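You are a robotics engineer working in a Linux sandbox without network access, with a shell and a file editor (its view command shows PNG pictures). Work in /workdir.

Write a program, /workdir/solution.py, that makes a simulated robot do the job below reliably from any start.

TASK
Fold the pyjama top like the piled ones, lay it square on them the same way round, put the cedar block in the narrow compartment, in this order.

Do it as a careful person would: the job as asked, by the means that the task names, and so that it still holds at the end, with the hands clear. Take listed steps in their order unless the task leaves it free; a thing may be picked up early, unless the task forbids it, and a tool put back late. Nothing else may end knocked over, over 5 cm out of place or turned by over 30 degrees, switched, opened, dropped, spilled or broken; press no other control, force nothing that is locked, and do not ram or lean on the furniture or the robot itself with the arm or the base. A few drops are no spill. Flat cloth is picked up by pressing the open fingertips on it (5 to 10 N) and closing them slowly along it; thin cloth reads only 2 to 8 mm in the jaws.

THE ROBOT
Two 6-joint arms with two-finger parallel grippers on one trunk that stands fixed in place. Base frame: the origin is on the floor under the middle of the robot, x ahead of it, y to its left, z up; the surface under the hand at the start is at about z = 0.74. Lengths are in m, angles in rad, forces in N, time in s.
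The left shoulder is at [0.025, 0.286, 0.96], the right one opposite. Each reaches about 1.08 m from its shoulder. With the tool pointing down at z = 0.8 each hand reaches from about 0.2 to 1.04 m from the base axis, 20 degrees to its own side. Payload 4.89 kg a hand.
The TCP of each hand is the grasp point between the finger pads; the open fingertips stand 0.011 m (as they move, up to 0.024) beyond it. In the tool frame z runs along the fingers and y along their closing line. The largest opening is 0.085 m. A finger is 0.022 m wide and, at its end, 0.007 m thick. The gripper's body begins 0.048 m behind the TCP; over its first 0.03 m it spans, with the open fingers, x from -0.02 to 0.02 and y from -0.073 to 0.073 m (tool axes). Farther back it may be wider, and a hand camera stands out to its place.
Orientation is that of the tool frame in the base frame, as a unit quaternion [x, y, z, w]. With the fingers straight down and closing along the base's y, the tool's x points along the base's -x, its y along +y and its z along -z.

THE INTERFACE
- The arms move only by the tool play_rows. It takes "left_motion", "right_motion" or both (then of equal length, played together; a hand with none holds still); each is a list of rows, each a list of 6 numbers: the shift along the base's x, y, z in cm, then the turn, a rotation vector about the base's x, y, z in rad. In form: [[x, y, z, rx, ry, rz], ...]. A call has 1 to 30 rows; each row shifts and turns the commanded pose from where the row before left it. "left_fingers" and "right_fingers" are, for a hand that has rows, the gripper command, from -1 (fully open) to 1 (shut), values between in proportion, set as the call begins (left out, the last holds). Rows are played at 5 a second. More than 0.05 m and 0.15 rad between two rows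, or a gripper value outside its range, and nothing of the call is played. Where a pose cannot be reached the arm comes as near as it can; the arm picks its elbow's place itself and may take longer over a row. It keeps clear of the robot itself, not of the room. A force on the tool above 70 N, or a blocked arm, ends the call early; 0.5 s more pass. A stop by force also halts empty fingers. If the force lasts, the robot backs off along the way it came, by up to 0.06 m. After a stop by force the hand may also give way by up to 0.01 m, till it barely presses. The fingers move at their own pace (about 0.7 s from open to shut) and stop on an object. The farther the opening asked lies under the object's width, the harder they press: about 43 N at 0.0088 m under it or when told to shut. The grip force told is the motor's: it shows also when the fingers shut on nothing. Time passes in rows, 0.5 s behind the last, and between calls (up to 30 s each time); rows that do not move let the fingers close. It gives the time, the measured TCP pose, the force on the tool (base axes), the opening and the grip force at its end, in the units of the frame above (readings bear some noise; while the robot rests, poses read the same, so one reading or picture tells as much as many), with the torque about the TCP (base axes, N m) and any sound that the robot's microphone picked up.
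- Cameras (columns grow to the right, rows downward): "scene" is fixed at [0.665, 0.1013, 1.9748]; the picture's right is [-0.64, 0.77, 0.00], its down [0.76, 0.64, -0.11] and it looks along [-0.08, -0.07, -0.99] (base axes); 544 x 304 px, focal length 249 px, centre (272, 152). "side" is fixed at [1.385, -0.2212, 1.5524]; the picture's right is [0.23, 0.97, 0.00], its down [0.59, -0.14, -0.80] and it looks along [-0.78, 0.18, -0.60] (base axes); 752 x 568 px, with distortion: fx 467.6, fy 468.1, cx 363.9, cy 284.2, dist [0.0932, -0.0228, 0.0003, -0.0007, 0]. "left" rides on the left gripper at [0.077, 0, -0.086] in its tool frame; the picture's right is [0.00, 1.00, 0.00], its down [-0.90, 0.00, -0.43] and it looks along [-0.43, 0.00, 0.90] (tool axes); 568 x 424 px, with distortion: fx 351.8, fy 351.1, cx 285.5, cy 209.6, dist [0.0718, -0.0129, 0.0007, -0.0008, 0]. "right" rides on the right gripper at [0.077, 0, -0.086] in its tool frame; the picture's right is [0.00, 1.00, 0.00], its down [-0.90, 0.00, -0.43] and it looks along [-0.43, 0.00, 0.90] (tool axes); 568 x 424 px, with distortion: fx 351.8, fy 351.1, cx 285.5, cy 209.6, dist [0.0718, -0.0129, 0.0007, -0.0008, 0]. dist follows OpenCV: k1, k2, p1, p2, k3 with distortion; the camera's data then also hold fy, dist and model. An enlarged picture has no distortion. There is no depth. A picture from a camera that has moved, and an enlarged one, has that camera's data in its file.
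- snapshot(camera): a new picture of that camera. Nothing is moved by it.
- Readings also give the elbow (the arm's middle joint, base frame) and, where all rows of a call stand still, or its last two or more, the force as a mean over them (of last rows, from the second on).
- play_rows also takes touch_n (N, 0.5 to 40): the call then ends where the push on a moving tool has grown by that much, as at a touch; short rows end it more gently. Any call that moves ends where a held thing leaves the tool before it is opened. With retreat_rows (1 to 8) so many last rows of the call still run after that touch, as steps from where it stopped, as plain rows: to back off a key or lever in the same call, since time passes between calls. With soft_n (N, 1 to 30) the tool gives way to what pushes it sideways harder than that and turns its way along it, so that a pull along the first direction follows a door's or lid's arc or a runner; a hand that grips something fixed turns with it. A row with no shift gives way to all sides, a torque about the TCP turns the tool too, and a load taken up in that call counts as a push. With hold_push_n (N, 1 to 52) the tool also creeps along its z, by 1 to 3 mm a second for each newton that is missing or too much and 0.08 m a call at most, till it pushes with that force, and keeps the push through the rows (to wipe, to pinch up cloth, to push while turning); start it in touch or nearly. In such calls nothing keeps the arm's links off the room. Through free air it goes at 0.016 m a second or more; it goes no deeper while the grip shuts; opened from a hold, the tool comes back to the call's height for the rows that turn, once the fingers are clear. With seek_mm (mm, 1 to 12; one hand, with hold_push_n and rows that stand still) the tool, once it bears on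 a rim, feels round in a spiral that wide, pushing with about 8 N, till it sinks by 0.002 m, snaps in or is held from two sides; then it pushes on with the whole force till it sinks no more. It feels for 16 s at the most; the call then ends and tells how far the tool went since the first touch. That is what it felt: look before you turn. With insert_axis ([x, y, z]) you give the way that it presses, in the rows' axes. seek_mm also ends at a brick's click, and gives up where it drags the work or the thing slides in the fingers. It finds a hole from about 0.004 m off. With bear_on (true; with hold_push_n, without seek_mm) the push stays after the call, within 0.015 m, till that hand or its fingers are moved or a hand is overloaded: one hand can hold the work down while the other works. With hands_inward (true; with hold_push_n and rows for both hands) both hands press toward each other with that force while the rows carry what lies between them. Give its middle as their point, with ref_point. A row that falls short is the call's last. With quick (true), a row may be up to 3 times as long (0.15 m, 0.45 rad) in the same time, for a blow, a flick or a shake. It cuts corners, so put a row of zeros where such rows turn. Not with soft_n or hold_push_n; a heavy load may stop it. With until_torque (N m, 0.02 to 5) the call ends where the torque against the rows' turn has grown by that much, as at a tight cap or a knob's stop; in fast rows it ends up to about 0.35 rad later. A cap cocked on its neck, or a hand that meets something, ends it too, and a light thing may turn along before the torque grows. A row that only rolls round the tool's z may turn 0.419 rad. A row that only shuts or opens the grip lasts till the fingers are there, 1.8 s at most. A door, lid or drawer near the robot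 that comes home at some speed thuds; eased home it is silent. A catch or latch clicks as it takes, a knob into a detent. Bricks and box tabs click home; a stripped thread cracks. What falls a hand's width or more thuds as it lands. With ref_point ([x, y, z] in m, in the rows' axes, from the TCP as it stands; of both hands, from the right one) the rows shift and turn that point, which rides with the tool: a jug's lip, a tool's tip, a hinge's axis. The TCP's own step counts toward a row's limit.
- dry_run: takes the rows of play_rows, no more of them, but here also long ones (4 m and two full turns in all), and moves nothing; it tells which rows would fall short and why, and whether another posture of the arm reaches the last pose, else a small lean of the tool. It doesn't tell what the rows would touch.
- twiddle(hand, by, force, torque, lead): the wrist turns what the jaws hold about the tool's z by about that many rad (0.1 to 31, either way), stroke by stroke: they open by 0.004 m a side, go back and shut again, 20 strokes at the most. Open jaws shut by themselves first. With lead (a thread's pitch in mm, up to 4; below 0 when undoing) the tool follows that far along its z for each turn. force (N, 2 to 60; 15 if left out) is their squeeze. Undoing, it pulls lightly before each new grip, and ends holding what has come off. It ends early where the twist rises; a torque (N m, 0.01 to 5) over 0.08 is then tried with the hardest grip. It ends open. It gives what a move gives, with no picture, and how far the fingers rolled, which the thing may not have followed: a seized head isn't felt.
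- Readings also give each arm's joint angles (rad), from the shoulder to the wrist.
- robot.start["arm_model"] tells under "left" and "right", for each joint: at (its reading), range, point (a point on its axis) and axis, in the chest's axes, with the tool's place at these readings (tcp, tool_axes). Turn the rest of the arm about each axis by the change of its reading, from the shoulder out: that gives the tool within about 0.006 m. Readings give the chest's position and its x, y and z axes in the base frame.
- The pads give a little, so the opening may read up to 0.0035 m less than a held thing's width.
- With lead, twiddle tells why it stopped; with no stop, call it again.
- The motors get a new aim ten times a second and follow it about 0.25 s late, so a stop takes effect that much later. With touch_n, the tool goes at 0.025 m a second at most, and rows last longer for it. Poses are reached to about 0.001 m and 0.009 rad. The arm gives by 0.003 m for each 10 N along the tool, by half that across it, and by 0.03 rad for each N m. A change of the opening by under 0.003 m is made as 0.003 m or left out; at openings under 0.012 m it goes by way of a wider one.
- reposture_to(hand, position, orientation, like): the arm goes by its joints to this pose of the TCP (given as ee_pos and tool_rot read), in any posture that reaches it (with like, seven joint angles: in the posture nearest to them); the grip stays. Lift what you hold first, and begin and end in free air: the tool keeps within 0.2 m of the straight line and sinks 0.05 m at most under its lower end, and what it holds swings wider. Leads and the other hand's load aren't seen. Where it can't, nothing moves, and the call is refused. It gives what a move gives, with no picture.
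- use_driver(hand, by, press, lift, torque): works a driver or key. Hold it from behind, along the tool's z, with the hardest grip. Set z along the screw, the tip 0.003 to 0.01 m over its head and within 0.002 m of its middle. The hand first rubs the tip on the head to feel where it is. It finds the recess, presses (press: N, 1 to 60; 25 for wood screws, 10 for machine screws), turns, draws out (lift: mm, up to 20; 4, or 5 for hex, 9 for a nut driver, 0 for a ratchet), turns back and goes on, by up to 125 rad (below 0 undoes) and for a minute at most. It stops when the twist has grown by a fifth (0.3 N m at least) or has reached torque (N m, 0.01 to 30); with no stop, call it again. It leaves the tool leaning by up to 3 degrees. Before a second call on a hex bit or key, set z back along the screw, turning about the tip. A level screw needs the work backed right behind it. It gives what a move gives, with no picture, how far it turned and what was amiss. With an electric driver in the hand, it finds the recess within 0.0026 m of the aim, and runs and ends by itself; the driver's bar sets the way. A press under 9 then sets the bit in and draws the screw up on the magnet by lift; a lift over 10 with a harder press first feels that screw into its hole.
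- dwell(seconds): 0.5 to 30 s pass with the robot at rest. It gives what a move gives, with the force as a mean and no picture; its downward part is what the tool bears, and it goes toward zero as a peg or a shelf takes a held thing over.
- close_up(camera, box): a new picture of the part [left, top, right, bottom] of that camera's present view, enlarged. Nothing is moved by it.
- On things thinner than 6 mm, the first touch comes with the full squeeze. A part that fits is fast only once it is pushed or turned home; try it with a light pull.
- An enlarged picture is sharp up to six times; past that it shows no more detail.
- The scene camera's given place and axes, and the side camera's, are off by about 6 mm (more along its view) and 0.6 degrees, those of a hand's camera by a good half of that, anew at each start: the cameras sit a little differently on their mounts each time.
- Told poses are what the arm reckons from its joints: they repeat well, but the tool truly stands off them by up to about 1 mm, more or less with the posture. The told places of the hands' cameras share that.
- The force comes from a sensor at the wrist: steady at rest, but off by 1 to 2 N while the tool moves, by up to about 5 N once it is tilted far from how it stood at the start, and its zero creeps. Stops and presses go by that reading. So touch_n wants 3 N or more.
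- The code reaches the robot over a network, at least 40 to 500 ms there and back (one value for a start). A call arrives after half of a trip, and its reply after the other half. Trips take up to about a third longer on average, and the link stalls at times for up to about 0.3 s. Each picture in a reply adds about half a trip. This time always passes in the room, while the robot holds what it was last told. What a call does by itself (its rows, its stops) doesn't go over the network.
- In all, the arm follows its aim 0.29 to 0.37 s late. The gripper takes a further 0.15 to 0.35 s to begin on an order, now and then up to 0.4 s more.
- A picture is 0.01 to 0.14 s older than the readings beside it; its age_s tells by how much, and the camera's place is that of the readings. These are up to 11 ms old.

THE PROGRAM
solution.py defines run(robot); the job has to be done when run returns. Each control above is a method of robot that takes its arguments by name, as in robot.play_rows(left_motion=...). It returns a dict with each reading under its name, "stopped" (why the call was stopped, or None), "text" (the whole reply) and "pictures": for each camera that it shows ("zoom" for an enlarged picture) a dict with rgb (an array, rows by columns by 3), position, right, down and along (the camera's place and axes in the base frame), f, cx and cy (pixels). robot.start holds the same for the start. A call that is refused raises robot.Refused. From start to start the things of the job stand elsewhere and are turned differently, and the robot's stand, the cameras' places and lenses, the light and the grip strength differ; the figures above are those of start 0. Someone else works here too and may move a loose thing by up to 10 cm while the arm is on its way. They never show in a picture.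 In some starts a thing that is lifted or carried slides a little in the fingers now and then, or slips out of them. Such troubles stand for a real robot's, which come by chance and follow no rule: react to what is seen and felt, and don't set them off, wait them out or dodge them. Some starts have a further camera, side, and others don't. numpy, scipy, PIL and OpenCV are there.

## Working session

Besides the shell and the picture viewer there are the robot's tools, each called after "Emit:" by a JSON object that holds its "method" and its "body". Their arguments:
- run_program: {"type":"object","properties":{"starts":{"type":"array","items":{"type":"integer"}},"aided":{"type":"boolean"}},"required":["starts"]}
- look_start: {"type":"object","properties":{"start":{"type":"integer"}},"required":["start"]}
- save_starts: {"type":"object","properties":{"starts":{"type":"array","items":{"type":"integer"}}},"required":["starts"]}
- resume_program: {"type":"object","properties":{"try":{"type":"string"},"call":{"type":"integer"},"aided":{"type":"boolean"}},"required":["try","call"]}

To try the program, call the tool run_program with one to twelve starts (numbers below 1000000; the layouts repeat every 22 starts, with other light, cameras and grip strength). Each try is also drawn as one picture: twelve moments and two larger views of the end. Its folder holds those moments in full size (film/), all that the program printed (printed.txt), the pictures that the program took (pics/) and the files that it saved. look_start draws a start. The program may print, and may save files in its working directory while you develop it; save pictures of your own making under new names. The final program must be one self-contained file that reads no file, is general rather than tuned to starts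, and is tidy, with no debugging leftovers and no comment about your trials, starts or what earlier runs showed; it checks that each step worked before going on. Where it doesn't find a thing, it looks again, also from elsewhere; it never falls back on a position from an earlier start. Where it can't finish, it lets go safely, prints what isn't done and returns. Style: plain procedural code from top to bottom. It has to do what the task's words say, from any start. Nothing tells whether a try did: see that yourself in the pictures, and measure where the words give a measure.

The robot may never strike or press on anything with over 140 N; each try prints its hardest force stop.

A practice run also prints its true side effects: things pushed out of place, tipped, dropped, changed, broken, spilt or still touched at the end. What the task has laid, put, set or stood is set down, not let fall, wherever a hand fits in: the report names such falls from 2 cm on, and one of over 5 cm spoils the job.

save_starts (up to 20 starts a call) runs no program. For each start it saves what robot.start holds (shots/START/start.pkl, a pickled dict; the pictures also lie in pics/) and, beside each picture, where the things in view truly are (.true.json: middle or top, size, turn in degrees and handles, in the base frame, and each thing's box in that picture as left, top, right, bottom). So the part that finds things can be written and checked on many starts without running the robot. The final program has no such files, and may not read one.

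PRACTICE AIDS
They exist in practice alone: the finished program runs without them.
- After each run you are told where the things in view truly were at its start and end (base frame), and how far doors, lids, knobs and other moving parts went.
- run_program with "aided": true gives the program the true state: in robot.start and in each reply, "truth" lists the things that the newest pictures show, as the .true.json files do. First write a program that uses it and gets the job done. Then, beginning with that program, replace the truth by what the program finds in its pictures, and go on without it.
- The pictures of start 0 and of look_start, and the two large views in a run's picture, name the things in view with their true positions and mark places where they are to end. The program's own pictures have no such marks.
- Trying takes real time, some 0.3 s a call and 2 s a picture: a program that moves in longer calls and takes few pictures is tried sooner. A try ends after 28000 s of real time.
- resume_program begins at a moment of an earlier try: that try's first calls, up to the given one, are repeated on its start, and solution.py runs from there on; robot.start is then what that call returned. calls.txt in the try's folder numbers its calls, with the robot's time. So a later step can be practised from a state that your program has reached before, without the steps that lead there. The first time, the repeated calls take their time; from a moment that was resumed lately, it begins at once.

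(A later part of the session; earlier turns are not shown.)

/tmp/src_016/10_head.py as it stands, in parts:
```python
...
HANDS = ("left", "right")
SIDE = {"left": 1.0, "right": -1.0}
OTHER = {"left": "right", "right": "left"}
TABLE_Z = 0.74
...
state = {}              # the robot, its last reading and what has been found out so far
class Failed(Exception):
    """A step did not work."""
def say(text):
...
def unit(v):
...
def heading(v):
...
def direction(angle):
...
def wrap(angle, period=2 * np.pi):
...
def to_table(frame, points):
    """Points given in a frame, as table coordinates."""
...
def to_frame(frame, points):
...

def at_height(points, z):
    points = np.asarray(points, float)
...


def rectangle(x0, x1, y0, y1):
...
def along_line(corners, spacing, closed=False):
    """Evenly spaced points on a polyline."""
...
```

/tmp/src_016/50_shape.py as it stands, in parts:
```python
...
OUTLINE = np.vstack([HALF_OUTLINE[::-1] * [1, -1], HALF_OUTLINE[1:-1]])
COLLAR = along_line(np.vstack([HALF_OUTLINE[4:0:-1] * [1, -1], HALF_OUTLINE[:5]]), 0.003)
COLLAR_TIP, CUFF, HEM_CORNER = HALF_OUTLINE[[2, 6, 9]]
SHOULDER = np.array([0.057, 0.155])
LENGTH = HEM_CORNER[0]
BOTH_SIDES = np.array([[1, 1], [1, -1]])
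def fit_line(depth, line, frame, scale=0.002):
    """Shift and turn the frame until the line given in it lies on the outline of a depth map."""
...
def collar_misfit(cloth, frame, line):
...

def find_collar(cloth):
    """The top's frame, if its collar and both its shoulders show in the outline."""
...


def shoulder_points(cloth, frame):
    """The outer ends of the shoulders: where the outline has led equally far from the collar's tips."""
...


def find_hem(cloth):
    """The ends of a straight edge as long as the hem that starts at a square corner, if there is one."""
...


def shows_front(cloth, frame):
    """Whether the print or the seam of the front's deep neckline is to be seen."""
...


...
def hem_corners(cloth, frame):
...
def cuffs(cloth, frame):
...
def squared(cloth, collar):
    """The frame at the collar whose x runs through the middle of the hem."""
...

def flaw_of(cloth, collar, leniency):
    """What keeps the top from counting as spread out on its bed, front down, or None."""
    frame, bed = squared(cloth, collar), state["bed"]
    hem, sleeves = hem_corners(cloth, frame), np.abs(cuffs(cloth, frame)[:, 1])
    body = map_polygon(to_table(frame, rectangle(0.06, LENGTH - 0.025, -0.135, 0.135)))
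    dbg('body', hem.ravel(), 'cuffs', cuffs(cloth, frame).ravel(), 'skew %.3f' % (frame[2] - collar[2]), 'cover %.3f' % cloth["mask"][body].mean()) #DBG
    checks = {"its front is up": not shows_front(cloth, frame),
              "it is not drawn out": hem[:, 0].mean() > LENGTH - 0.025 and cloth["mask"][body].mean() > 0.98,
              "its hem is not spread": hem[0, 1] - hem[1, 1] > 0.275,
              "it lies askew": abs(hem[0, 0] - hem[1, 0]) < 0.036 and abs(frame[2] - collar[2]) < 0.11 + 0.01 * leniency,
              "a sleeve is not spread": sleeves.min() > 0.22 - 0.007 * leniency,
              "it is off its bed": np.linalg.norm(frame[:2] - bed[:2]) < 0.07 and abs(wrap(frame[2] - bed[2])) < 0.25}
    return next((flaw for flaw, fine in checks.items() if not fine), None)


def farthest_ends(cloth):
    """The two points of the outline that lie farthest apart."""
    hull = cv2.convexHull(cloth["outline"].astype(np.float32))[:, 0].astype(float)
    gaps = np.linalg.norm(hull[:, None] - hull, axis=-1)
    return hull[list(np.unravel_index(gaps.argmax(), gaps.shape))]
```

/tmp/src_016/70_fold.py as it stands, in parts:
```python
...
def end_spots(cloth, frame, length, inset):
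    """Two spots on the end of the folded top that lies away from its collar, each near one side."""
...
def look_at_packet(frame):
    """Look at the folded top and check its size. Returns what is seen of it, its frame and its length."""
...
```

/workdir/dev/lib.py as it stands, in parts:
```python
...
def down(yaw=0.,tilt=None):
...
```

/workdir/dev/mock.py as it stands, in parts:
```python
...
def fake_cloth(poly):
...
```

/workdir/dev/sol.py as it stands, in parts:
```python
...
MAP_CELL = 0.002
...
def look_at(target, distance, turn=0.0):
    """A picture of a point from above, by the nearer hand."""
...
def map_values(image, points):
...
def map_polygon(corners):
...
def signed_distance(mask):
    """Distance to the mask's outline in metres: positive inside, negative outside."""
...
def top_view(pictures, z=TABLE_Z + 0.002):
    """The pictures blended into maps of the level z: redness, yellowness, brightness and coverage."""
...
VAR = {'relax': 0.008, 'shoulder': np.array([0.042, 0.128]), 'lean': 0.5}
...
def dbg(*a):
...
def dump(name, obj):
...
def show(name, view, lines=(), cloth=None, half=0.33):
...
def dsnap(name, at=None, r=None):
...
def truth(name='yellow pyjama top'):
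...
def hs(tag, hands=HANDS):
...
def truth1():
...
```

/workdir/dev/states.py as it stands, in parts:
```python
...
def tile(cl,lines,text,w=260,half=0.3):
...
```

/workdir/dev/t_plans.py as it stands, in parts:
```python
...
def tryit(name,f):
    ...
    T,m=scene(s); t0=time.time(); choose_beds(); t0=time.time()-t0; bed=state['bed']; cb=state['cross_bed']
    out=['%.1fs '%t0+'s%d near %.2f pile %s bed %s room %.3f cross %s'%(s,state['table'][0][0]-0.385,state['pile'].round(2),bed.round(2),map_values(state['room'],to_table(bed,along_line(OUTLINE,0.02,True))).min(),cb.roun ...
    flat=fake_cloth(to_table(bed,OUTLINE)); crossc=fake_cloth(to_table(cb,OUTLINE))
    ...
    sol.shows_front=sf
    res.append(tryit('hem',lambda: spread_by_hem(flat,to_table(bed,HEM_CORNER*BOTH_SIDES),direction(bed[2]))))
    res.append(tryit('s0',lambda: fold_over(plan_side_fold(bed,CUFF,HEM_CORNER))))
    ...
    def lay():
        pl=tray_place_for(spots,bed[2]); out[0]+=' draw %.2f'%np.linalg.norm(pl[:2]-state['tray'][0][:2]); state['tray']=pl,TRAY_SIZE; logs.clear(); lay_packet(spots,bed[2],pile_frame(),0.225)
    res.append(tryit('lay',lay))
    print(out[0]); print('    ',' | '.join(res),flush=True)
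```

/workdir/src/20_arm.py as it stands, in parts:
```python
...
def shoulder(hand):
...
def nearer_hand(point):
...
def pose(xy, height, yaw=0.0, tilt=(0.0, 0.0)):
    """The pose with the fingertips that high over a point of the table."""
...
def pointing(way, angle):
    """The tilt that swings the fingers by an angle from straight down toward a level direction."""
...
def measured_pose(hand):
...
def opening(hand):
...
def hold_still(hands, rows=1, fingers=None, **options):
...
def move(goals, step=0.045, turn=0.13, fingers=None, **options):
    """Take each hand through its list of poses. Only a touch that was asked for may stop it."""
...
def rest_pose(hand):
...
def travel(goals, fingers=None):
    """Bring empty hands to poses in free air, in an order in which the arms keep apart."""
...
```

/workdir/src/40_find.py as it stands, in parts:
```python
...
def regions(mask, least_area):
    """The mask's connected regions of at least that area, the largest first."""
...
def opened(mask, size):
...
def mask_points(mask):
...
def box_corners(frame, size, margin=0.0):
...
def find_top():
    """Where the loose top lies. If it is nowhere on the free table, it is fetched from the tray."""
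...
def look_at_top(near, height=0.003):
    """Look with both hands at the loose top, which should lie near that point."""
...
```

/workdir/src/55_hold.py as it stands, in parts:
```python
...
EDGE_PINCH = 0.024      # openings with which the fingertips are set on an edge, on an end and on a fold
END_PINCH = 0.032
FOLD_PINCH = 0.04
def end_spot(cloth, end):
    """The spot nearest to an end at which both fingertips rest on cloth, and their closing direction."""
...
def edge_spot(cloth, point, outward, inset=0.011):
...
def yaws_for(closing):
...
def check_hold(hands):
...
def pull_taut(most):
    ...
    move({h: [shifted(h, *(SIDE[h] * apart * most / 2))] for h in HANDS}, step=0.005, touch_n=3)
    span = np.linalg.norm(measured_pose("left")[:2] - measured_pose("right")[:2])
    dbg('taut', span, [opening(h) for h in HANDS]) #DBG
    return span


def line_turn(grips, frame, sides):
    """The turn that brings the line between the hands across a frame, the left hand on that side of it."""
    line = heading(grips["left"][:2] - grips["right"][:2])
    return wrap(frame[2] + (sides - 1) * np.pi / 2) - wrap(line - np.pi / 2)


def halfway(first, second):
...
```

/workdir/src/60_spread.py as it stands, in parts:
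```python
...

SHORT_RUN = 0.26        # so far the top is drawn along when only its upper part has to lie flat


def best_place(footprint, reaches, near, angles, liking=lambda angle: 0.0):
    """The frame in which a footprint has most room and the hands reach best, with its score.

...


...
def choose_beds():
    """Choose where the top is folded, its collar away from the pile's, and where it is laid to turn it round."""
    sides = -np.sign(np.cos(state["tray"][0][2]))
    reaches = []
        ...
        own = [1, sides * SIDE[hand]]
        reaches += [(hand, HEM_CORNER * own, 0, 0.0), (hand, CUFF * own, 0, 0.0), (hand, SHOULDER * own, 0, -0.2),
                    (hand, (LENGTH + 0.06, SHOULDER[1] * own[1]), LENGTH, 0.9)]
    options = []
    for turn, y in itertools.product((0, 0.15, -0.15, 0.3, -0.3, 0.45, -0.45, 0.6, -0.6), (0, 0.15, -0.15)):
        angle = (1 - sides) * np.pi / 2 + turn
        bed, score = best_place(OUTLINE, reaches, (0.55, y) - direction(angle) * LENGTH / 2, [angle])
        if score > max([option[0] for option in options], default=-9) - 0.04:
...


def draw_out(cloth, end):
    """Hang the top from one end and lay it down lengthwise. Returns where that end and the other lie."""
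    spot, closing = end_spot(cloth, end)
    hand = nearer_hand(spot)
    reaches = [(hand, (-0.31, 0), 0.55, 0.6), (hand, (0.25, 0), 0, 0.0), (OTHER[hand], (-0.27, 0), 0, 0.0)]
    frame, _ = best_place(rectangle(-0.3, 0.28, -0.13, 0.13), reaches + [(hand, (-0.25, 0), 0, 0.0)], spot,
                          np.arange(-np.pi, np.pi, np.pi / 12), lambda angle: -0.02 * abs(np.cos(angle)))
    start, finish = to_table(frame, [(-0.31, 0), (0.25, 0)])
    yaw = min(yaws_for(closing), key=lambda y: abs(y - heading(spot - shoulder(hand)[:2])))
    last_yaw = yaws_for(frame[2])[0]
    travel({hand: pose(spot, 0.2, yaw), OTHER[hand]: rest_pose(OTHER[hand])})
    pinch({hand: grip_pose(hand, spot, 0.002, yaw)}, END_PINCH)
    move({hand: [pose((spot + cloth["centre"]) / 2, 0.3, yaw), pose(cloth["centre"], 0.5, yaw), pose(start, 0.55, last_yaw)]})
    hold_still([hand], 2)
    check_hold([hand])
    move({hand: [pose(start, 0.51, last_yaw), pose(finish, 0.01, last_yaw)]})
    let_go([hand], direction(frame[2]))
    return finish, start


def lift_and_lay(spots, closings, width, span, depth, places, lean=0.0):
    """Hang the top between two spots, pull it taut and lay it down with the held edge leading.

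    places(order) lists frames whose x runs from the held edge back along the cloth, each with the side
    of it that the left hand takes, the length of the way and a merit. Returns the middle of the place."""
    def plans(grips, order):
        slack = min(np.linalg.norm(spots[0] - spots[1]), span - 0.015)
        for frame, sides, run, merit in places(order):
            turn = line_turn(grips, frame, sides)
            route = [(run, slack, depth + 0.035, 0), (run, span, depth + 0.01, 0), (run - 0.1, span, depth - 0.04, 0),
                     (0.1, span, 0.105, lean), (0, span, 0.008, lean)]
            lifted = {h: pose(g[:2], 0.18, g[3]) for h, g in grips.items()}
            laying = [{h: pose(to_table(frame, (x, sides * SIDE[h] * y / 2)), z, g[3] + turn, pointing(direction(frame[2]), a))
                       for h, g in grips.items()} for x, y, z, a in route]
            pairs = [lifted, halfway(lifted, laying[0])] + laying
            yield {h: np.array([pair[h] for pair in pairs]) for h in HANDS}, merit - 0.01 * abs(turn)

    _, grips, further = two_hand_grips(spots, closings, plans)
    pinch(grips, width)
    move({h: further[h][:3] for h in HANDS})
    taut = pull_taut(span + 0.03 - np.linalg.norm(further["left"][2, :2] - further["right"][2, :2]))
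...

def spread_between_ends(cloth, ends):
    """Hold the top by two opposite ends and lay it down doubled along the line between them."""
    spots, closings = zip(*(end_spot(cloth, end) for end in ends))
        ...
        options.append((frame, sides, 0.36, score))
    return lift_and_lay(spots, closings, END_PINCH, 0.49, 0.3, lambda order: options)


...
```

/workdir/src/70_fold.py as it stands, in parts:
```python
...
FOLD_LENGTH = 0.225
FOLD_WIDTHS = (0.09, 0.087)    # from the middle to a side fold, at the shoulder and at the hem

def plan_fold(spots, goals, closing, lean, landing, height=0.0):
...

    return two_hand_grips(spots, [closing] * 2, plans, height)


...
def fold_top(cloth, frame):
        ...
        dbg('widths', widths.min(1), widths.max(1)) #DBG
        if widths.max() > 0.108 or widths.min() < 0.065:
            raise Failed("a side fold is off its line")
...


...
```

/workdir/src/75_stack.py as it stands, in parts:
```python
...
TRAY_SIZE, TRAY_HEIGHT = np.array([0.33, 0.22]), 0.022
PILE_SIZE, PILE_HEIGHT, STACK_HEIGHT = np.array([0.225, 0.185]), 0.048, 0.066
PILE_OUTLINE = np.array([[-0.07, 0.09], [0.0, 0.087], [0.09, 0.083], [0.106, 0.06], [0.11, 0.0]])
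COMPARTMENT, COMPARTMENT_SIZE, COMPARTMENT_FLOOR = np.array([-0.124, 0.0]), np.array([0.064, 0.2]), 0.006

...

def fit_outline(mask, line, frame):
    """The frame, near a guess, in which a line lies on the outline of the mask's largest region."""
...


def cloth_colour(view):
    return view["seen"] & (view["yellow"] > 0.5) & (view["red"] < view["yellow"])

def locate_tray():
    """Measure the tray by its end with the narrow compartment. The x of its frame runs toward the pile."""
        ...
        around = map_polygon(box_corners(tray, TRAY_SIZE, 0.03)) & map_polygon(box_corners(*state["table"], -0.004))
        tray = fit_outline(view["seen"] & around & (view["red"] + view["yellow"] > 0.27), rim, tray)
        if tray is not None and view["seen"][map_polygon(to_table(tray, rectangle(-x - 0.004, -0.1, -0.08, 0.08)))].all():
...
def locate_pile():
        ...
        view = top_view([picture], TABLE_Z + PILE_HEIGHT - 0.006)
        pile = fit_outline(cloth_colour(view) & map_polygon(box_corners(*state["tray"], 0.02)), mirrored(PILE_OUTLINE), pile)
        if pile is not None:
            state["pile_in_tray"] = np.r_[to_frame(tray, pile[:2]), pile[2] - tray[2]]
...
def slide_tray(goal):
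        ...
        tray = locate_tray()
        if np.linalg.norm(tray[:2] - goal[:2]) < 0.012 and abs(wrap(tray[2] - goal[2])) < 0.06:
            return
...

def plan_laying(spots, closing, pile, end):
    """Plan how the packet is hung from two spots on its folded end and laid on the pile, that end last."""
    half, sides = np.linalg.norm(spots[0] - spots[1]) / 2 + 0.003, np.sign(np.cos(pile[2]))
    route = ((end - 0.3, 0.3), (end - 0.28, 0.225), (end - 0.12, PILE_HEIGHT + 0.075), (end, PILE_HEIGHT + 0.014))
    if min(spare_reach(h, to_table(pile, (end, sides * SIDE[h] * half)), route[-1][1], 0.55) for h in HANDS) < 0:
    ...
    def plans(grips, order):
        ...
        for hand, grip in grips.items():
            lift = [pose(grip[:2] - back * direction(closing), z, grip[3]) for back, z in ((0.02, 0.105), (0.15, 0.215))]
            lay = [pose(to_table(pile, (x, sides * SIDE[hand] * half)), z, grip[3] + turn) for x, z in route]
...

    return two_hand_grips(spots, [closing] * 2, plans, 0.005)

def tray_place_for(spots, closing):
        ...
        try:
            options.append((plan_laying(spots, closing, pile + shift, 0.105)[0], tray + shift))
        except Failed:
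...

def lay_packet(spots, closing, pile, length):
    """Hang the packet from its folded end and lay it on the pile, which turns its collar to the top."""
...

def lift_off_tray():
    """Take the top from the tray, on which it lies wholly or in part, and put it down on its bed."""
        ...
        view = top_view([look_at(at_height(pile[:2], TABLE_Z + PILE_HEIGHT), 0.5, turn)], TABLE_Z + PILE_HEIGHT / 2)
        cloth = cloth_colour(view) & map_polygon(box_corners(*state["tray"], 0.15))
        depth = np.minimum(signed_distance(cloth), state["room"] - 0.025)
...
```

View /tmp/m.png

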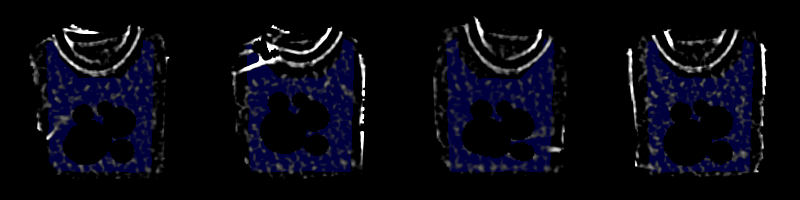

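```bash
cd /workdir; cp -r src /tmp/src_017 && cat > /tmp/ed.py <<'E'
def sub(f,a,b,n=1):
    s=open(f).read(); assert s.count(a)>=1,(f,a); open(f,'w').write(s.replace(a,b) if n==0 else s.replace(a,b,n))
def cut(f,a,b,new=''):
    s=open(f).read(); i=s.index(a); j=s.index(b,i+1) if b else len(s); open(f,'w').write(s[:i]+new+s[j:])
E
python3 - <<'E'
import sys; sys.path.insert(0,'/tmp')
from ed import *
# shape
cut('src/50_shape.py','def find_collar','def shoulder_points','''def find_collar(cloth, expected=None):
    """The top's frame, if its collar and both its shoulders show in the outline, near where they are expected."""
    outline = along_line(cloth["outline"], 0.004, closed=True)
    guesses = [np.r_[(a + b) / 2, heading(b - a) + turn] for turn in (np.pi / 2, -np.pi / 2)
               for a, b in zip(np.roll(outline, 14, 0), np.roll(outline, -14, 0))]
    fits = [(1.0, None)]
    guesses = [g for g in guesses if expected is None or frames_agree(g, expected, 0.055, 0.6)]
    for guess in sorted(guesses, key=lambda g: collar_misfit(cloth, g, COLLAR))[:12]:
        for line in (COLLAR * [1, width] for width in (0.93, 1.0, 1.08)):
            frame = fit_line(cloth["depth"], line, guess)
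            covered = cloth["mask"][map_polygon(to_table(frame, OUTLINE))]
            stray = max(0, 0.95 - covered.sum() / cloth["mask"].sum())
            if expected is None or frames_agree(frame, expected, 0.055, 0.3):
                fits.append((collar_misfit(cloth, frame, line) + 0.01 * stray - 0.005 * (covered.mean() - 0.45), frame))
    misfit, frame = min(fits, key=lambda fit: fit[0])
    cloth['misfit'] = misfit #DBG
    return frame if misfit < 0.0027 else None


''')
cut('src/50_shape.py','def find_hem','def shows_front')
cut('src/50_shape.py','def flaw_of',None,'''def flaw_of(cloth, collar, leniency):
    """What keeps the top from counting as spread out on its bed, front down, or None."""
    frame = squared(cloth, collar)
    hem, sleeves = hem_corners(cloth, frame), np.abs(cuffs(cloth, frame)[:, 1])
    body = map_polygon(to_table(frame, rectangle(0.06, LENGTH - 0.025, -0.135, 0.135)))
    gaps = map_values(cloth["depth"], to_table(collar, COLLAR))
    dbg('body', hem.ravel(), 'cuffs', cuffs(cloth, frame).ravel(), 'skew %.3f' % (frame[2] - collar[2]), 'cover %.3f' % cloth["mask"][body].mean(), 'gaps %.1f %.1f' % (1000 * gaps.min(), 1000 * gaps.max())) #DBG
    checks = {"its front is up": not shows_front(cloth, frame),
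              "it is not drawn out": hem[:, 0].mean() > LENGTH - 0.015 and cloth["mask"][body].mean() > 0.98,
              "its collar is curled": np.abs(gaps).max() < 0.006 + 0.001 * leniency,
              "its hem is not spread": hem[0, 1] - hem[1, 1] > 0.275,
              "it lies askew": abs(hem[0, 0] - hem[1, 0]) < 0.036 and abs(frame[2] - collar[2]) < 0.11 + 0.01 * leniency,
              "a sleeve is not spread": sleeves.min() > 0.2 - 0.005 * leniency,
              "it is off its bed": frames_agree(frame, state["bed"], 0.07, 0.25)}
    return next((flaw for flaw, fine in checks.items() if not fine), None)


def farthest_ends(cloth, last_held=()):
    """The two points of the outline that lie farthest apart, by preference others than were held last."""
    hull = cv2.convexHull(cloth["outline"].astype(np.float32))[:, 0].astype(float)
    fresh = np.min([np.linalg.norm(hull - point, axis=1) for point in last_held] + [np.full(len(hull), 0.1)], axis=0)
    merit = np.linalg.norm(hull[:, None] - hull, axis=-1) + 0.3 * np.maximum(fresh[:, None], fresh)
    return hull[list(np.unravel_index(merit.argmax(), merit.shape))]


def apex(cloth, ends):
    """The point of the outline that lies farthest from the line between two ends."""
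    across = to_frame(np.r_[ends[0], heading(ends[1] - ends[0])], cloth["outline"])[:, 1]
    return cloth["outline"][np.abs(across).argmax()]
''')
sub('src/10_head.py','def at_height','''def frames_agree(first, second, distance, angle):
    return np.linalg.norm(first[:2] - second[:2]) < distance and abs(wrap(first[2] - second[2])) < angle


def at_height''')
sub('src/75_stack.py','np.linalg.norm(tray[:2] - goal[:2]) < 0.012 and abs(wrap(tray[2] - goal[2])) < 0.06','frames_agree(tray, goal, 0.012, 0.06)')
# hold
sub('src/55_hold.py','''    span = np.linalg.norm(measured_pose("left")[:2] - measured_pose("right")[:2])
    dbg('taut', span, [opening(h) for h in HANDS]) #DBG
    return span
''','''    span = np.linalg.norm(measured_pose("left")[:2] - measured_pose("right")[:2])
    dbg('taut', span, [opening(h) for h in HANDS]) #DBG
    check_hold(HANDS)
    return span


def with_span(paths, span):
    """Both hands' poses, moved along the line between them so that they are that far apart."""
    middle = (paths["left"][:, :2] + paths["right"][:, :2]) / 2
    return {h: np.hstack([middle + span / 2 * unit(p[:, :2] - middle), p[:, 2:]]) for h, p in paths.items()}
''')
# spread
sub('src/60_spread.py','''has to lie flat
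''','''has to lie flat
SMOOTHING = 0.09        # so far it is pulled back by its hem after it has been laid down by its shoulders
''')
sub('src/60_spread.py','state["tray"][0][2]','pile_frame()[2]')
sub('src/60_spread.py','''(hand, SHOULDER * own, 0, -0.2),
                    (hand, (LENGTH + 0.06, SHOULDER[1] * own[1]), LENGTH, 0.9)]
    options = []''','''(hand, (SHOULDER - [SMOOTHING, 0]) * own, 0, -0.1),
                    (hand, (LENGTH, SHOULDER[1] * own[1]), LENGTH, 0.9)]
    options, footprint = [], OUTLINE - np.outer(OUTLINE[:, 0] < CUFF[0] + 0.01, [SMOOTHING, 0])''')
sub('src/60_spread.py','best_place(OUTLINE, reaches,','best_place(footprint, reaches,')
cut('src/60_spread.py','def draw_out',None,'''def draw_out(cloth, end):
    """Hang the top from one end and lay it down lengthwise. Returns where that end and the other lie."""
    spot, closing = end_spot(cloth, end)
    hand = nearer_hand(spot)
    reaches = [(hand, (-0.35, 0), 0.55, 0.6), (hand, (0.25, 0), 0, 0.0), (OTHER[hand], (-0.27, 0), 0, 0.0)]
    frame, _ = best_place(rectangle(-0.34, 0.28, -0.13, 0.13), reaches + [(hand, (-0.25, 0), 0, 0.0)], spot,
                          np.arange(-np.pi, np.pi, np.pi / 12), lambda angle: -0.02 * abs(np.cos(angle)))
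    start, tail, finish = to_table(frame, [(-0.35, 0), (-0.22, 0), (0.25, 0)])
    yaw = min(yaws_for(closing), key=lambda y: abs(y - heading(spot - shoulder(hand)[:2])))
    last_yaw = yaws_for(frame[2])[0]
    travel({hand: pose(spot, 0.2, yaw), OTHER[hand]: rest_pose(OTHER[hand])})
    pinch({hand: grip_pose(hand, spot, 0.002, yaw)}, END_PINCH)
    move({hand: [pose((spot + cloth["centre"]) / 2, 0.3, yaw), pose(cloth["centre"], 0.5, yaw), pose(start, 0.55, last_yaw)]})
    hold_still([hand], 2)
    check_hold([hand])
    move({hand: [pose(start, 0.5, last_yaw), pose(finish, 0.01, last_yaw)]})
    let_go([hand], direction(frame[2]))
    return np.array([finish, tail])


def lift_and_lay(spots, closings, width, span, depth, places, lean=0.0):
    """Hang the top between two spots, pull it taut and lay it down with the held edge leading.

    places(order) lists frames whose x runs from the held edge back along the cloth, each with the side
    of it that the left hand takes, the length of the way and a merit.
    Returns the frame that was taken and where the two spots have come to lie."""
    def plans(grips, order):
        slack = min(np.linalg.norm(spots[0] - spots[1]), span - 0.015)
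        for frame, sides, run, merit in places(order):
            turn = line_turn(grips, frame, sides)
            route = [(run, slack, depth + 0.035, 0), (run, span, depth + 0.01, 0), (run - 0.1, span, depth - 0.04, 0),
                     (0.1, span, 0.105, lean), (0, span, 0.008, lean)]
            lifted = {h: pose(g[:2], 0.18, g[3]) for h, g in grips.items()}
            laying = [{h: pose(to_table(frame, (x, sides * SIDE[h] * y / 2)), z, g[3] + turn, pointing(direction(frame[2]), a))
                       for h, g in grips.items()} for x, y, z, a in route]
            pairs = [lifted, halfway(lifted, laying[0])] + laying
            yield {h: np.array([pair[h] for pair in pairs]) for h in HANDS}, merit - 0.01 * abs(turn)

    _, grips, further = two_hand_grips(spots, closings, plans)
    pinch(grips, width)
    move({h: p[:3] for h, p in further.items()})
    taut = pull_taut(span + 0.03 - np.linalg.norm(further["left"][2, :2] - further["right"][2, :2]))
    laying = with_span({h: p[3:] for h, p in further.items()}, taut - 0.006)
    move(laying, step=0.035)
    back = unit(laying["left"][-2, :2] - laying["left"][-1, :2])
    hs('laid') #DBG
    let_go(HANDS, -back)
    held = np.array([laying[h][-1, :2] for h in HANDS])
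    return np.r_[held.mean(0), heading(back)], held


def spread_between_ends(cloth, ends):
    """Hold the top by two opposite ends and lay it down doubled along the line between them."""
    spots, closings = zip(*(end_spot(cloth, end) for end in ends))
    options = []
    for sides in (1, -1):
        reaches = [(h, (x, 0.25 * sides * SIDE[h]), z, lean) for h in HANDS
                   for x, z, lean in ((0, 0, 0.2), (0.36, 0.34, 0.7))]
        reaches += [(h, (0.2, 0.05 * sides * SIDE[OTHER[h]]), 0, 0.0) for h in HANDS]
        frame, score = best_place(rectangle(-0.04, 0.31, -0.28, 0.28), reaches, cloth["centre"],
                                  np.arange(-np.pi, np.pi, np.pi / 12), lambda angle: 0.02 * sides * np.cos(angle))
        options.append((frame, sides, 0.36, score))
    return lift_and_lay(spots, closings, END_PINCH, 0.49, 0.3, lambda order: options)


def spread_by_shoulders(cloth, frame, shoulders):
    """Hang the top by its shoulders and lay it front down beyond its bed, or crosswise if the arms would cross.

    Returns the frame in which it should lie then."""
    spots = [edge_spot(cloth, point, -direction(frame[2]), 0.012) for point in shoulders]
    inset = SHOULDER[0] + 0.01
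    bed, cross_bed = (np.r_[to_table(state[k], (x, 0)), state[k][2]] for k, x in (("bed", inset - SMOOTHING), ("cross_bed", inset)))
    sides = np.sign(np.cos(bed[2]))
    left_spot = int((sides > 0) == shows_front(cloth, frame))

    def places(order):
        if order["left"] == left_spot:
            return [(bed, sides, LENGTH + 0.02, 0.15)]
        return [(cross_bed, side, SHORT_RUN, 0.0) for side in (1, -1)]

    laid, _ = lift_and_lay(spots, [frame[2]] * 2, EDGE_PINCH, 2 * SHOULDER[1], LENGTH - SHOULDER[0], places, 0.5)
    return np.r_[to_table(laid, (-inset, 0)), laid[2]]


def wants_smoothing(cloth, frame):
    """Whether the top lies beyond its bed, front down and with its hem spread."""
    hem = hem_corners(cloth, frame)
    beyond_bed = np.r_[to_table(state["bed"], (-SMOOTHING, 0)), state["bed"][2]]
    spread = hem[:, 0].min() > LENGTH - 0.08 and 0.25 < hem[0, 1] - hem[1, 1] < 0.34
    return frames_agree(frame, beyond_bed, 0.055, 0.3) and spread and not shows_front(cloth, frame)


def smooth_by_hem(cloth, frame):
    """Pull the top onto its bed by its hem, which draws out what is curled under at its shoulders."""
    bed = state["bed"]
    spots = [edge_spot(cloth, corner, direction(frame[2]), 0.012)
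             for corner in to_table(frame, hem_corners(cloth, frame) - [0, 0.018] * BOTH_SIDES)]
    span = np.linalg.norm(spots[0] - spots[1])
    goals = to_table(bed, [LENGTH - 0.004, span / 2] * BOTH_SIDES)
    turn, lean = wrap(bed[2] - frame[2]), pointing(-direction(bed[2]), 0.3)

    def plans(grips, order):
        yield {h: np.array([pose((spots[k] + goals[k]) / 2, 0.03, grips[h][3] + turn, lean),
                            pose(goals[k], 0.008, grips[h][3] + turn, lean)]) for h, k in order.items()}, 0.0

    _, grips, further = two_hand_grips(spots, [frame[2]] * 2, plans)
    pinch(grips, EDGE_PINCH)
    move(with_span(further, pull_taut(0.024) - 0.008), step=0.015)
    let_go(HANDS, direction(bed[2]))
    return bed


def spreading_step(cloth, collar, expected, held, steps):
    """Take the next step toward a flat top, given the steps so far and where the last one held and left it.

    Returns the frame in which the top should lie now, if that is known, and the points that it was held by."""
    frame, recent = expected if collar is None else collar, steps[-6:]
    plain = recent[-2:] != ["trouble"] * 2
    ends = farthest_ends(cloth, held if steps[-1] == "ends" else ())
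    length = np.linalg.norm(ends[0] - ends[1])
    if frame is not None and plain and wants_smoothing(cloth, frame):
        steps.append("smooth")
        return smooth_by_hem(cloth, frame), ()
    if frame is not None and plain and recent.count("shoulders") < 4 - recent.count("smooth") // 2:
        steps.append("shoulders")
        shoulders = to_table(frame, SHOULDER * BOTH_SIDES) if collar is None else shoulder_points(cloth, collar)
        return spread_by_shoulders(cloth, frame, shoulders), ()
    drawn_out = len(steps) > 2 and length > (0.43 if steps[-1] == "draw" else 0.47)
    if drawn_out and plain and recent[-2:] != ["ends"] * 2:
        steps.append("ends")
        return None, spread_between_ends(cloth, ends)[1]
    if steps[-1] == "ends":
        end = apex(cloth, held)
    elif steps[-1] == "draw":
        end = max(ends, key=lambda e: np.linalg.norm(e - held[0]))
    else:
        end = sorted(ends, key=lambda e: np.linalg.norm(e - (0.5, 0)))[recent.count("trouble") // 2 % 2]
    steps.append("draw")
    return None, draw_out(cloth, end)


def spread_top():
    """Work on the top until it lies flat on its bed, front down. Returns what is seen of it and its frame."""
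    near, expected, held, steps = state["top"][0][:2], None, (), ["start"]
    while len(steps) < VAR.get('rounds', 40) and steps[-6:] != ["trouble"] * 6:
        done = len(steps)
        try:
            put_down()
            cloth = look_at_top(find_top() if steps[-3:] == ["trouble"] * 3 else near)
            near, collar = cloth["centre"], find_collar(cloth, expected)
            dbg('top: %.3f long, %.3f m2, collar %.1f' % (np.linalg.norm(np.subtract(*farthest_ends(cloth))), cloth['area'], 1000 * cloth['misfit']), truth1()) #DBG
            show('top', cloth['view'], [to_table(collar, OUTLINE)] if collar is not None else [], cloth) #DBG
            flaw = "its collar does not show" if collar is None else flaw_of(cloth, collar, np.clip(steps.count("smooth") - 1, 0, 3))
            if flaw is None:
                return cloth, squared(cloth, collar)
            expected, held = spreading_step(cloth, collar, expected, held, steps)
            say(f"spread the top ({steps[-1]}), since {flaw}")
            near = np.mean(held, axis=0) if expected is None else to_table(expected, (LENGTH / 2, 0))
        except Failed as trouble:
            say(f"once more: {trouble}")
            dbg('was', steps[done:]) #DBG
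            steps[done:], expected = ["trouble"], None
    raise Failed("the top would not lie flat")
''')
sub('src/60_spread.py','''    return lift_and_lay(spots, closings, END_PINCH, 0.49, 0.3, lambda order: options)
''','''    laid, held = lift_and_lay(spots, closings, END_PINCH, 0.49, 0.3, lambda order: options)
    return np.vstack([held, to_table(laid, (0.3, 0))])
''')
sub('src/60_spread.py','''lay it down doubled along the line between them."""''','''lay it down doubled. Returns where they and its tail lie."""''')
sub('src/60_spread.py','spread_between_ends(cloth, ends)[1]','spread_between_ends(cloth, ends)')
sub('src/60_spread.py','held if steps[-1] == "ends" else ()','held[:2] if steps[-1] == "ends" else ()')
sub('src/70_fold.py','(0.09, 0.087) ','(0.088, 0.078) ')
sub('src/70_fold.py','widths.min() < 0.065','widths.min() < 0.062')
# stack
sub('src/75_stack.py','np.array([0.225, 0.185]), 0.048','np.array([0.223, 0.184]), 0.048')
cut('src/75_stack.py','PILE_OUTLINE =','COMPARTMENT,','''PILE_OUTLINE = np.array([[-0.096, 0.0], [-0.099, 0.026], [-0.106, 0.049], [-0.095, 0.063], [-0.086, 0.087], [-0.07, 0.09],
                         [0.09, 0.084], [0.103, 0.076], [0.108, 0.06], [0.11, 0.0]])
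''')
cut('src/75_stack.py','def cloth_colour','def locate_tray','''def cloth_on_tray(view, margin):
    """Where a view shows well lit cloth on the tray and round it."""
    cloth = view["seen"] & (view["yellow"] > 0.5) & (view["red"] < view["yellow"])
    cloth &= map_polygon(box_corners(*state["tray"], margin))
    if not cloth.any():
        raise Failed("the pile is not to be seen")
    return opened(cloth & (view["bright"] > 0.65 * np.median(view["bright"][cloth])), 5)


''')
cut('src/75_stack.py','def fit_outline','def cloth_on_tray','''def fit_outline(mask, line, guesses):
    """The frame, near one of the guesses, in which a line lies on the outline of the mask's largest region."""
    blobs = regions(opened(mask, 3), 0.01)
    if not blobs:
        return None
    depth = cv2.GaussianBlur(signed_distance(ndimage.binary_fill_holes(blobs[0])), (0, 0), 0.8)
    frames = [fit_line(depth, line, fit_line(depth, line, guess, 0.01)) for guess in guesses]
    gaps = [np.abs(map_values(depth, to_table(frame, line))) for frame in frames]
    best = np.argmin(np.mean(gaps, axis=1))
    dbg('fit', frames[best], np.percentile(gaps[best], [50, 70, 95]), np.mean(gaps, axis=1)) #DBG
    return frames[best] if np.percentile(gaps[best], 70) < 0.005 else None


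''')
sub('src/75_stack.py','> 0.27), rim, tray)','> 0.27), rim, [tray])')
sub('src/75_stack.py','''        pile = fit_outline(cloth_colour(view) & map_polygon(box_corners(*state["tray"], 0.02)), mirrored(PILE_OUTLINE), pile)
''','''        pile = fit_outline(cloth_on_tray(view, 0.02), mirrored(PILE_OUTLINE), [pile, pile + [0, 0, np.pi]])
''')
sub('src/75_stack.py','cloth_colour(view) & map_polygon(box_corners(*state["tray"], 0.15))','cloth_on_tray(view, 0.15)')
sub('src/75_stack.py','def plan_laying(spots, closing, pile, end):','def plan_laying(spots, closing, height, pile, end):')
sub('src/75_stack.py','z, grip[3]) for back, z in ((0.02, 0.105), (0.15, 0.215))]','height + z, grip[3]) for back, z in ((0.02, 0.1), (0.15, 0.21))]')
sub('src/75_stack.py','[closing] * 2, plans, 0.005)','[closing] * 2, plans, height)')
sub('src/75_stack.py','plan_laying(spots, closing, pile + shift, 0.105)','plan_laying(spots, closing, 0.005, pile + shift, 0.105)')
sub('src/75_stack.py','PILE_HEIGHT + 0.014))','PILE_HEIGHT + 0.017))')
cut('src/75_stack.py','def lay_packet','def lift_off_tray','''def lay_packet(spots, closing, height, length):
    """Hang the packet from its folded end and lay it on the pile, which turns its collar to the top."""
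    pile = pile_frame()
    _, grips, further = plan_laying(spots, closing, height, pile, length / 2 - 0.016)
    pinch(grips, FOLD_PINCH)
    move({h: p[:4] for h, p in further.items()}, step=0.03)
    check_hold(HANDS)
    dsnap('carry', r=110) #DBG
    move({h: p[4:] for h, p in further.items()}, step=0.025)
    hs('down') #DBG
    dbg('lean', [np.linalg.norm(measured_pose(h)[4:]) for h in HANDS]) #DBG
    let_go(HANDS, 0.6 * direction(pile[2]), 0.018)


def creases(view, pile):
    """The area of the sharp grooves in the front of the uppermost top, leaving out its collar and its print."""
    plain = (signed_distance(view["seen"] & (view["yellow"] > 0.5)) > 0.005).astype(np.float32)
    wide, narrow = (cv2.GaussianBlur(np.log(view["bright"] + 0.01) * plain, (0, 0), sigma)
                    / np.maximum(cv2.GaussianBlur(plain, (0, 0), sigma), 1e-3) for sigma in (2.5, 0.8))
    half = np.array([[-0.03, 0.03], [-0.06, 0.058], [-0.085, 0.062], [-0.08, 0.075], [0.1, 0.07]])
    front = map_polygon(to_table(pile, np.vstack([half, half[::-1] * [1, -1]])))
    return (front & (plain * (wide - narrow) > 0.08)).sum() * MAP_CELL ** 2


def look_at_stack():
    """What is amiss with the top on the pile, or None; and the frame at its collar and its length."""
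    locate_tray()
    pile = pile_frame()
    picture = look_at(at_height(pile[:2], TABLE_Z + STACK_HEIGHT), 0.46)
    view = top_view([picture], TABLE_Z + STACK_HEIGHT - 0.006)
    blobs = regions(cloth_on_tray(view, 0.05), 0.01)
    points = to_frame(pile, mask_points(blobs[0])) if blobs else np.zeros((1, 2))
    beyond = np.r_[-points.min(0), points.max(0)] - np.tile(PILE_SIZE / 2, 2)
    view = top_view([picture], TABLE_Z + STACK_HEIGHT)
    place, area = print_place(view, pile)
    shift, share = place - state["print"][0], area / state["print"][1]
    frame = np.r_[to_table(pile, shift - [PILE_SIZE[0] / 2, 0]), pile[2]]
    dump('stack', [picture] + [look_at(at_height(pile[:2], TABLE_Z + STACK_HEIGHT), 0.4, turn) for turn in (0.9,)]) #DBG
    dbg('on pile: beyond', 1000 * beyond, 'print', 1000 * shift, '%.2f' % share, 'creases %.0f' % (1e6 * creases(view, pile + np.r_[to_table([0, 0, pile[2]], shift), 0])), truth()) #DBG
    dsnap('done', at=np.r_[pile[:2], 0.79], r=60) #DBG
    if np.abs(beyond).max() > 0.045 or np.abs(shift).max() > 0.04 or share < 0.5:
        raise Failed("the top has not come to lie folded on the pile")
    checks = {"it stands out": beyond.max() < 0.014,
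              "it lies off the middle": np.abs(shift).max() < 0.016,
              "it is creased": share > 0.88 and creases(view, pile + np.r_[to_table([0, 0, pile[2]], shift), 0]) < 0.00008}
    return next((flaw for flaw, fine in checks.items() if not fine), None), frame, points[:, 0].max() + PILE_SIZE[0] / 2 - shift[0]


def lay_on_pile(cloth, frame, length):
    """Lay the folded top on the pile. Where both hands do not reach that, the tray is drawn nearer first."""
    tray = locate_tray()
    place = tray_place_for(end_spots(cloth, frame, length, 0.018), frame[2])
    if np.linalg.norm(place[:2] - tray[:2]) > 0.01:
        say("drawing the tray nearer")
        state.setdefault("tray_home", tray)
        slide_tray(place)
    locate_pile()
    cloth, frame, length = look_at_packet(frame)
    say("laying the top on the pile")
    lay_packet(end_spots(cloth, frame, length, 0.018), frame[2], 0.005, length)
    for attempt in range(VAR.get('lays', 3)):
        flaw, frame, reach = look_at_stack()
        if attempt == 0: flaw = flaw or VAR.get('force') #DBG
        if flaw is None:
            return
        if attempt + 1 < VAR.get('lays', 3):
            say(f"laying the top again: {flaw}")
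            spots = to_table(frame, [min(reach, length + 0.015) - 0.016, 0.066] * BOTH_SIDES)
            lay_packet(spots, frame[2], PILE_HEIGHT + 0.008, length)
    raise Failed(f"the top is on the pile, but {flaw}")


''')
sub('dev/t_plans.py',"lay_packet(spots,bed[2],pile_frame(),0.225)","lay_packet(spots,bed[2],0.005,0.225)")
sub('dev/t_plans.py',"    res.append(tryit('lay',lay))","    res.append(tryit('lay',lay)); res.append(tryit('relay',lambda: lay_packet(to_table(pile_frame(),[0.1,0.066]*BOTH_SIDES),pile_frame()[2],0.056,0.225)))")
s=open('dev/t_plans.py').read()
import re
s=re.sub(r'spread_by_shoulders\((\w+),(\w+)\)',r'spread_by_shoulders(\1,\2,to_table(\2,SHOULDER*BOTH_SIDES))',s)
s=s.replace("res.append(tryit('hem',lambda: spread_by_hem(flat,to_table(bed,HEM_CORNER*BOTH_SIDES),direction(bed[2]))))","pre=np.r_[to_table(bed,(-SMOOTHING,0)),bed[2]]; res.append(tryit('smooth',lambda: smooth_by_hem(fake_cloth(to_table(pre,OUTLINE)),pre)))")
s=s.replace("map_values(state['room'],to_table(bed,along_line(OUTLINE,0.02,True))).min()","min(map_values(state['room'],to_table(bed,along_line(OUTLINE,0.02,True)-[x,0])).min() for x in (0,SMOOTHING))")
open('dev/t_plans.py','w').write(s)
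E
cat > dev/variants.py <<'E'
VAR['rounds'] = 13
VAR['folds'] = 1
VAR['force'] = 'for practice'
VAR['lays'] = 2
E
python3 dev/build.py; cat > dev/plans.sh <<'E'
cd /workdir; (python3 dev/t_plans.py 0 1 2 3 4 5 6 7 8 9 > /tmp/a.txt 2>&1 &  python3 dev/t_plans.py 10 11 12 13 14 15 16 17 18 19 > /tmp/b.txt 2>&1; wait); cat /tmp/a.txt /tmp/b.txt | sed -e 's/ m0\.[0-9]*//g' -e 's/ |//g' -e 's/ 0\.\([0-9][0-9]\)/ .\1/g' | paste - - | tr -s ' \t' ' '
E
bash dev/plans.sh
```

```text
0.1s s0 near .23 pile [0.78 .33 .09] bed [ .76 -0.1 3.14] room .067 cross [ 0.5 0. -1.57] draw .06 resh .18 cross .17 crossF .17 bedF .02 smooth .03 s0 .04 s1 .04 fh .03 lay .03 relay -0.18
0.8s s1 near .30 pile [ .87 .28 -0.05] bed [ .79 -0.12 3.29] room .052 cross [ .56 0. -1.57] draw .10 resh .18 cross .18 crossF .17 bedF .02 smooth .03 s0 .04 s1 .04 fh .03 lay .03 relay -0.16
0.1s s2 near .27 pile [0.82 .34 .14] bed [ .76 -0.1 3.14] room .067 cross [ .54 0. -1.57] draw .12 resh .18 cross .17 crossF .17 bedF .02 smooth .03 s0 .04 s1 .04 fh .03 lay .03 relay -0.16
0.1s s3 near .22 pile [ .77 .29 -0.07] bed [ .76 -0.12 3.14] room .062 cross [ 0.5 0. -1.57] draw .00 resh .18 cross .17 crossF .17 bedF .02 smooth .03 s0 .04 s1 .04 fh .03 lay .03 relay -0.14
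1.7s s4 near .34 pile [ 0.5 -0.38 3.07] bed [0.45 0. .15] room .016 cross [ .61 -0.05 1.57] draw .00 resh .18 cross .18 crossF .17 bedF .02 smooth .03 s0 .03 s1 -0.01 fh .03 lay .03 relay .02
0.1s s5 near .30 pile [0.81 .44 .07] bed [0.78 0. 3.14] room .060 cross [ .56 0. -1.57] draw .20 resh .18 cross .17 crossF .17 bedF .02 smooth .03 s0 .04 s1 .04 fh .03 lay .03 relay -0.12
0.1s s6 near .32 pile [ .91 .37 -0.07] bed [ 0.8 -0.05 3.14] room .063 cross [ .59 .03 -1.57] draw .24 resh .18 cross .17 crossF .17 bedF .02 smooth .03 s0 .04 s1 .04 fh .03 lay .03 relay -0.11
0.1s s7 near .23 pile [0.77 .28 .03] bed [ .76 -0.12 3.14] room .060 cross [ 0.5 0. -1.57] draw .04 resh .18 cross .17 crossF .17 bedF .02 smooth .03 s0 .04 s1 .04 fh .03 lay .03 relay -0.11
3.1s s8 near .23 pile [ 0.4 -0.29 -3.12] bed [ .39 .13 -0.3 ] room .040 cross [0.5 0. 1.57] draw .04 resh .18 cross .14 crossF .18 bedF .01 smooth .04 s0 .01 s1 .04 fh .03 lay .03 relay -0.01
0.5s s9 near .20 pile [ .78 .23 -0.05] bed [ .76 -0.17 3.29] room .071 cross [ 0.5 0. -1.57] draw .00 resh .18 cross .18 crossF .17 bedF .02 smooth .03 s0 .04 s1 .04 fh .03 lay .03 relay -0.09
1.1s s10 near .33 pile [0.9 .29 .05] bed [ 0.8 -0.1 3.29] room .031 cross [ 0.6 .05 -1.57] draw .16 resh .18 cross .18 crossF .17 bedF .02 smooth .03 s0 .04 s1 .04 fh .03 lay .03 relay -0.15
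0.4s s11 near .21 pile [ .39 -0.48 3.07] bed [ .36 -0.02 .15] room .059 cross [0.5 0. 1.57] draw .12 resh .18 cross .18 crossF .17 bedF .02 smooth .03 s0 .04 s1 .04 fh .03 lay .02 relay .01
0.1s s12 near .22 pile [0.76 .34 0. ] bed [ .73 -0.07 3.14] room .064 cross [ 0.5 0. -1.57] draw .04 resh .18 cross .17 crossF .17 bedF .02 smooth .03 s0 .04 s1 .04 fh .03 lay .03 relay -0.16
0.1s s13 near .27 pile [ .86 .34 -0.05] bed [ .76 -0.07 3.14] room .066 cross [ .53 0. -1.57] draw .14 resh .18 cross .17 crossF .17 bedF .02 smooth .03 s0 .04 s1 .04 fh .03 lay .03 relay -0.13
0.1s s14 near .31 pile [0.9 .38 .02] bed [ .79 -0.05 3.14] room .063 cross [ .58 .03 -1.57] draw .22 resh .18 cross .17 crossF .17 bedF .02 smooth .03 s0 .04 s1 .04 fh .03 lay .03 relay -0.13
1.0s s15 near .38 pile [0.94 .34 .07] bed [ .81 -0.05 3.14] room .018 cross [ .64 .08 -1.57] draw .22 resh .18 cross .17 crossF .17 bedF .02 smooth .03 s0 .04 s1 .04 fh .03 lay .03 relay -0.18
1.4s s16 near .33 pile [ .48 -0.34 -3.05] bed [0.44 .03 .15] room .012 cross [ 0.6 -0.05 1.57] draw .00 resh .18 cross .18 crossF .17 bedF .02 smooth .03 s0 .02 s1 -0.01 fh .03 lay .03 relay .02
0.1s s17 near .26 pile [0.86 .33 0. ] bed [ .76 -0.1 3.14] room .080 cross [ .53 0. -1.57] draw .14 resh .18 cross .17 crossF .17 bedF .02 smooth .03 s0 .04 s1 .04 fh .03 lay .03 relay -0.14
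1.1s s18 near .24 pile [ 0.4 -0.48 -3.14] bed [ 0.4 -0.05 0.3 ] room .064 cross [0.5 0. 1.57] draw .14 resh .18 cross .18 crossF .17 bedF .02 smooth .04 s0 .04 s1 .03 fh .03 lay .02 relay .01
3.4s s19 near .38 pile [ .64 -0.33 -3.04] bed [0.49 .03 0.3 ] room .016 cross [ .64 -0.07 1.57] draw .00 resh .18 cross .18 crossF .17 bedF .02 smooth .04 s0 .04 s1 .00 fh -0.18 lay .03 relay .02
```

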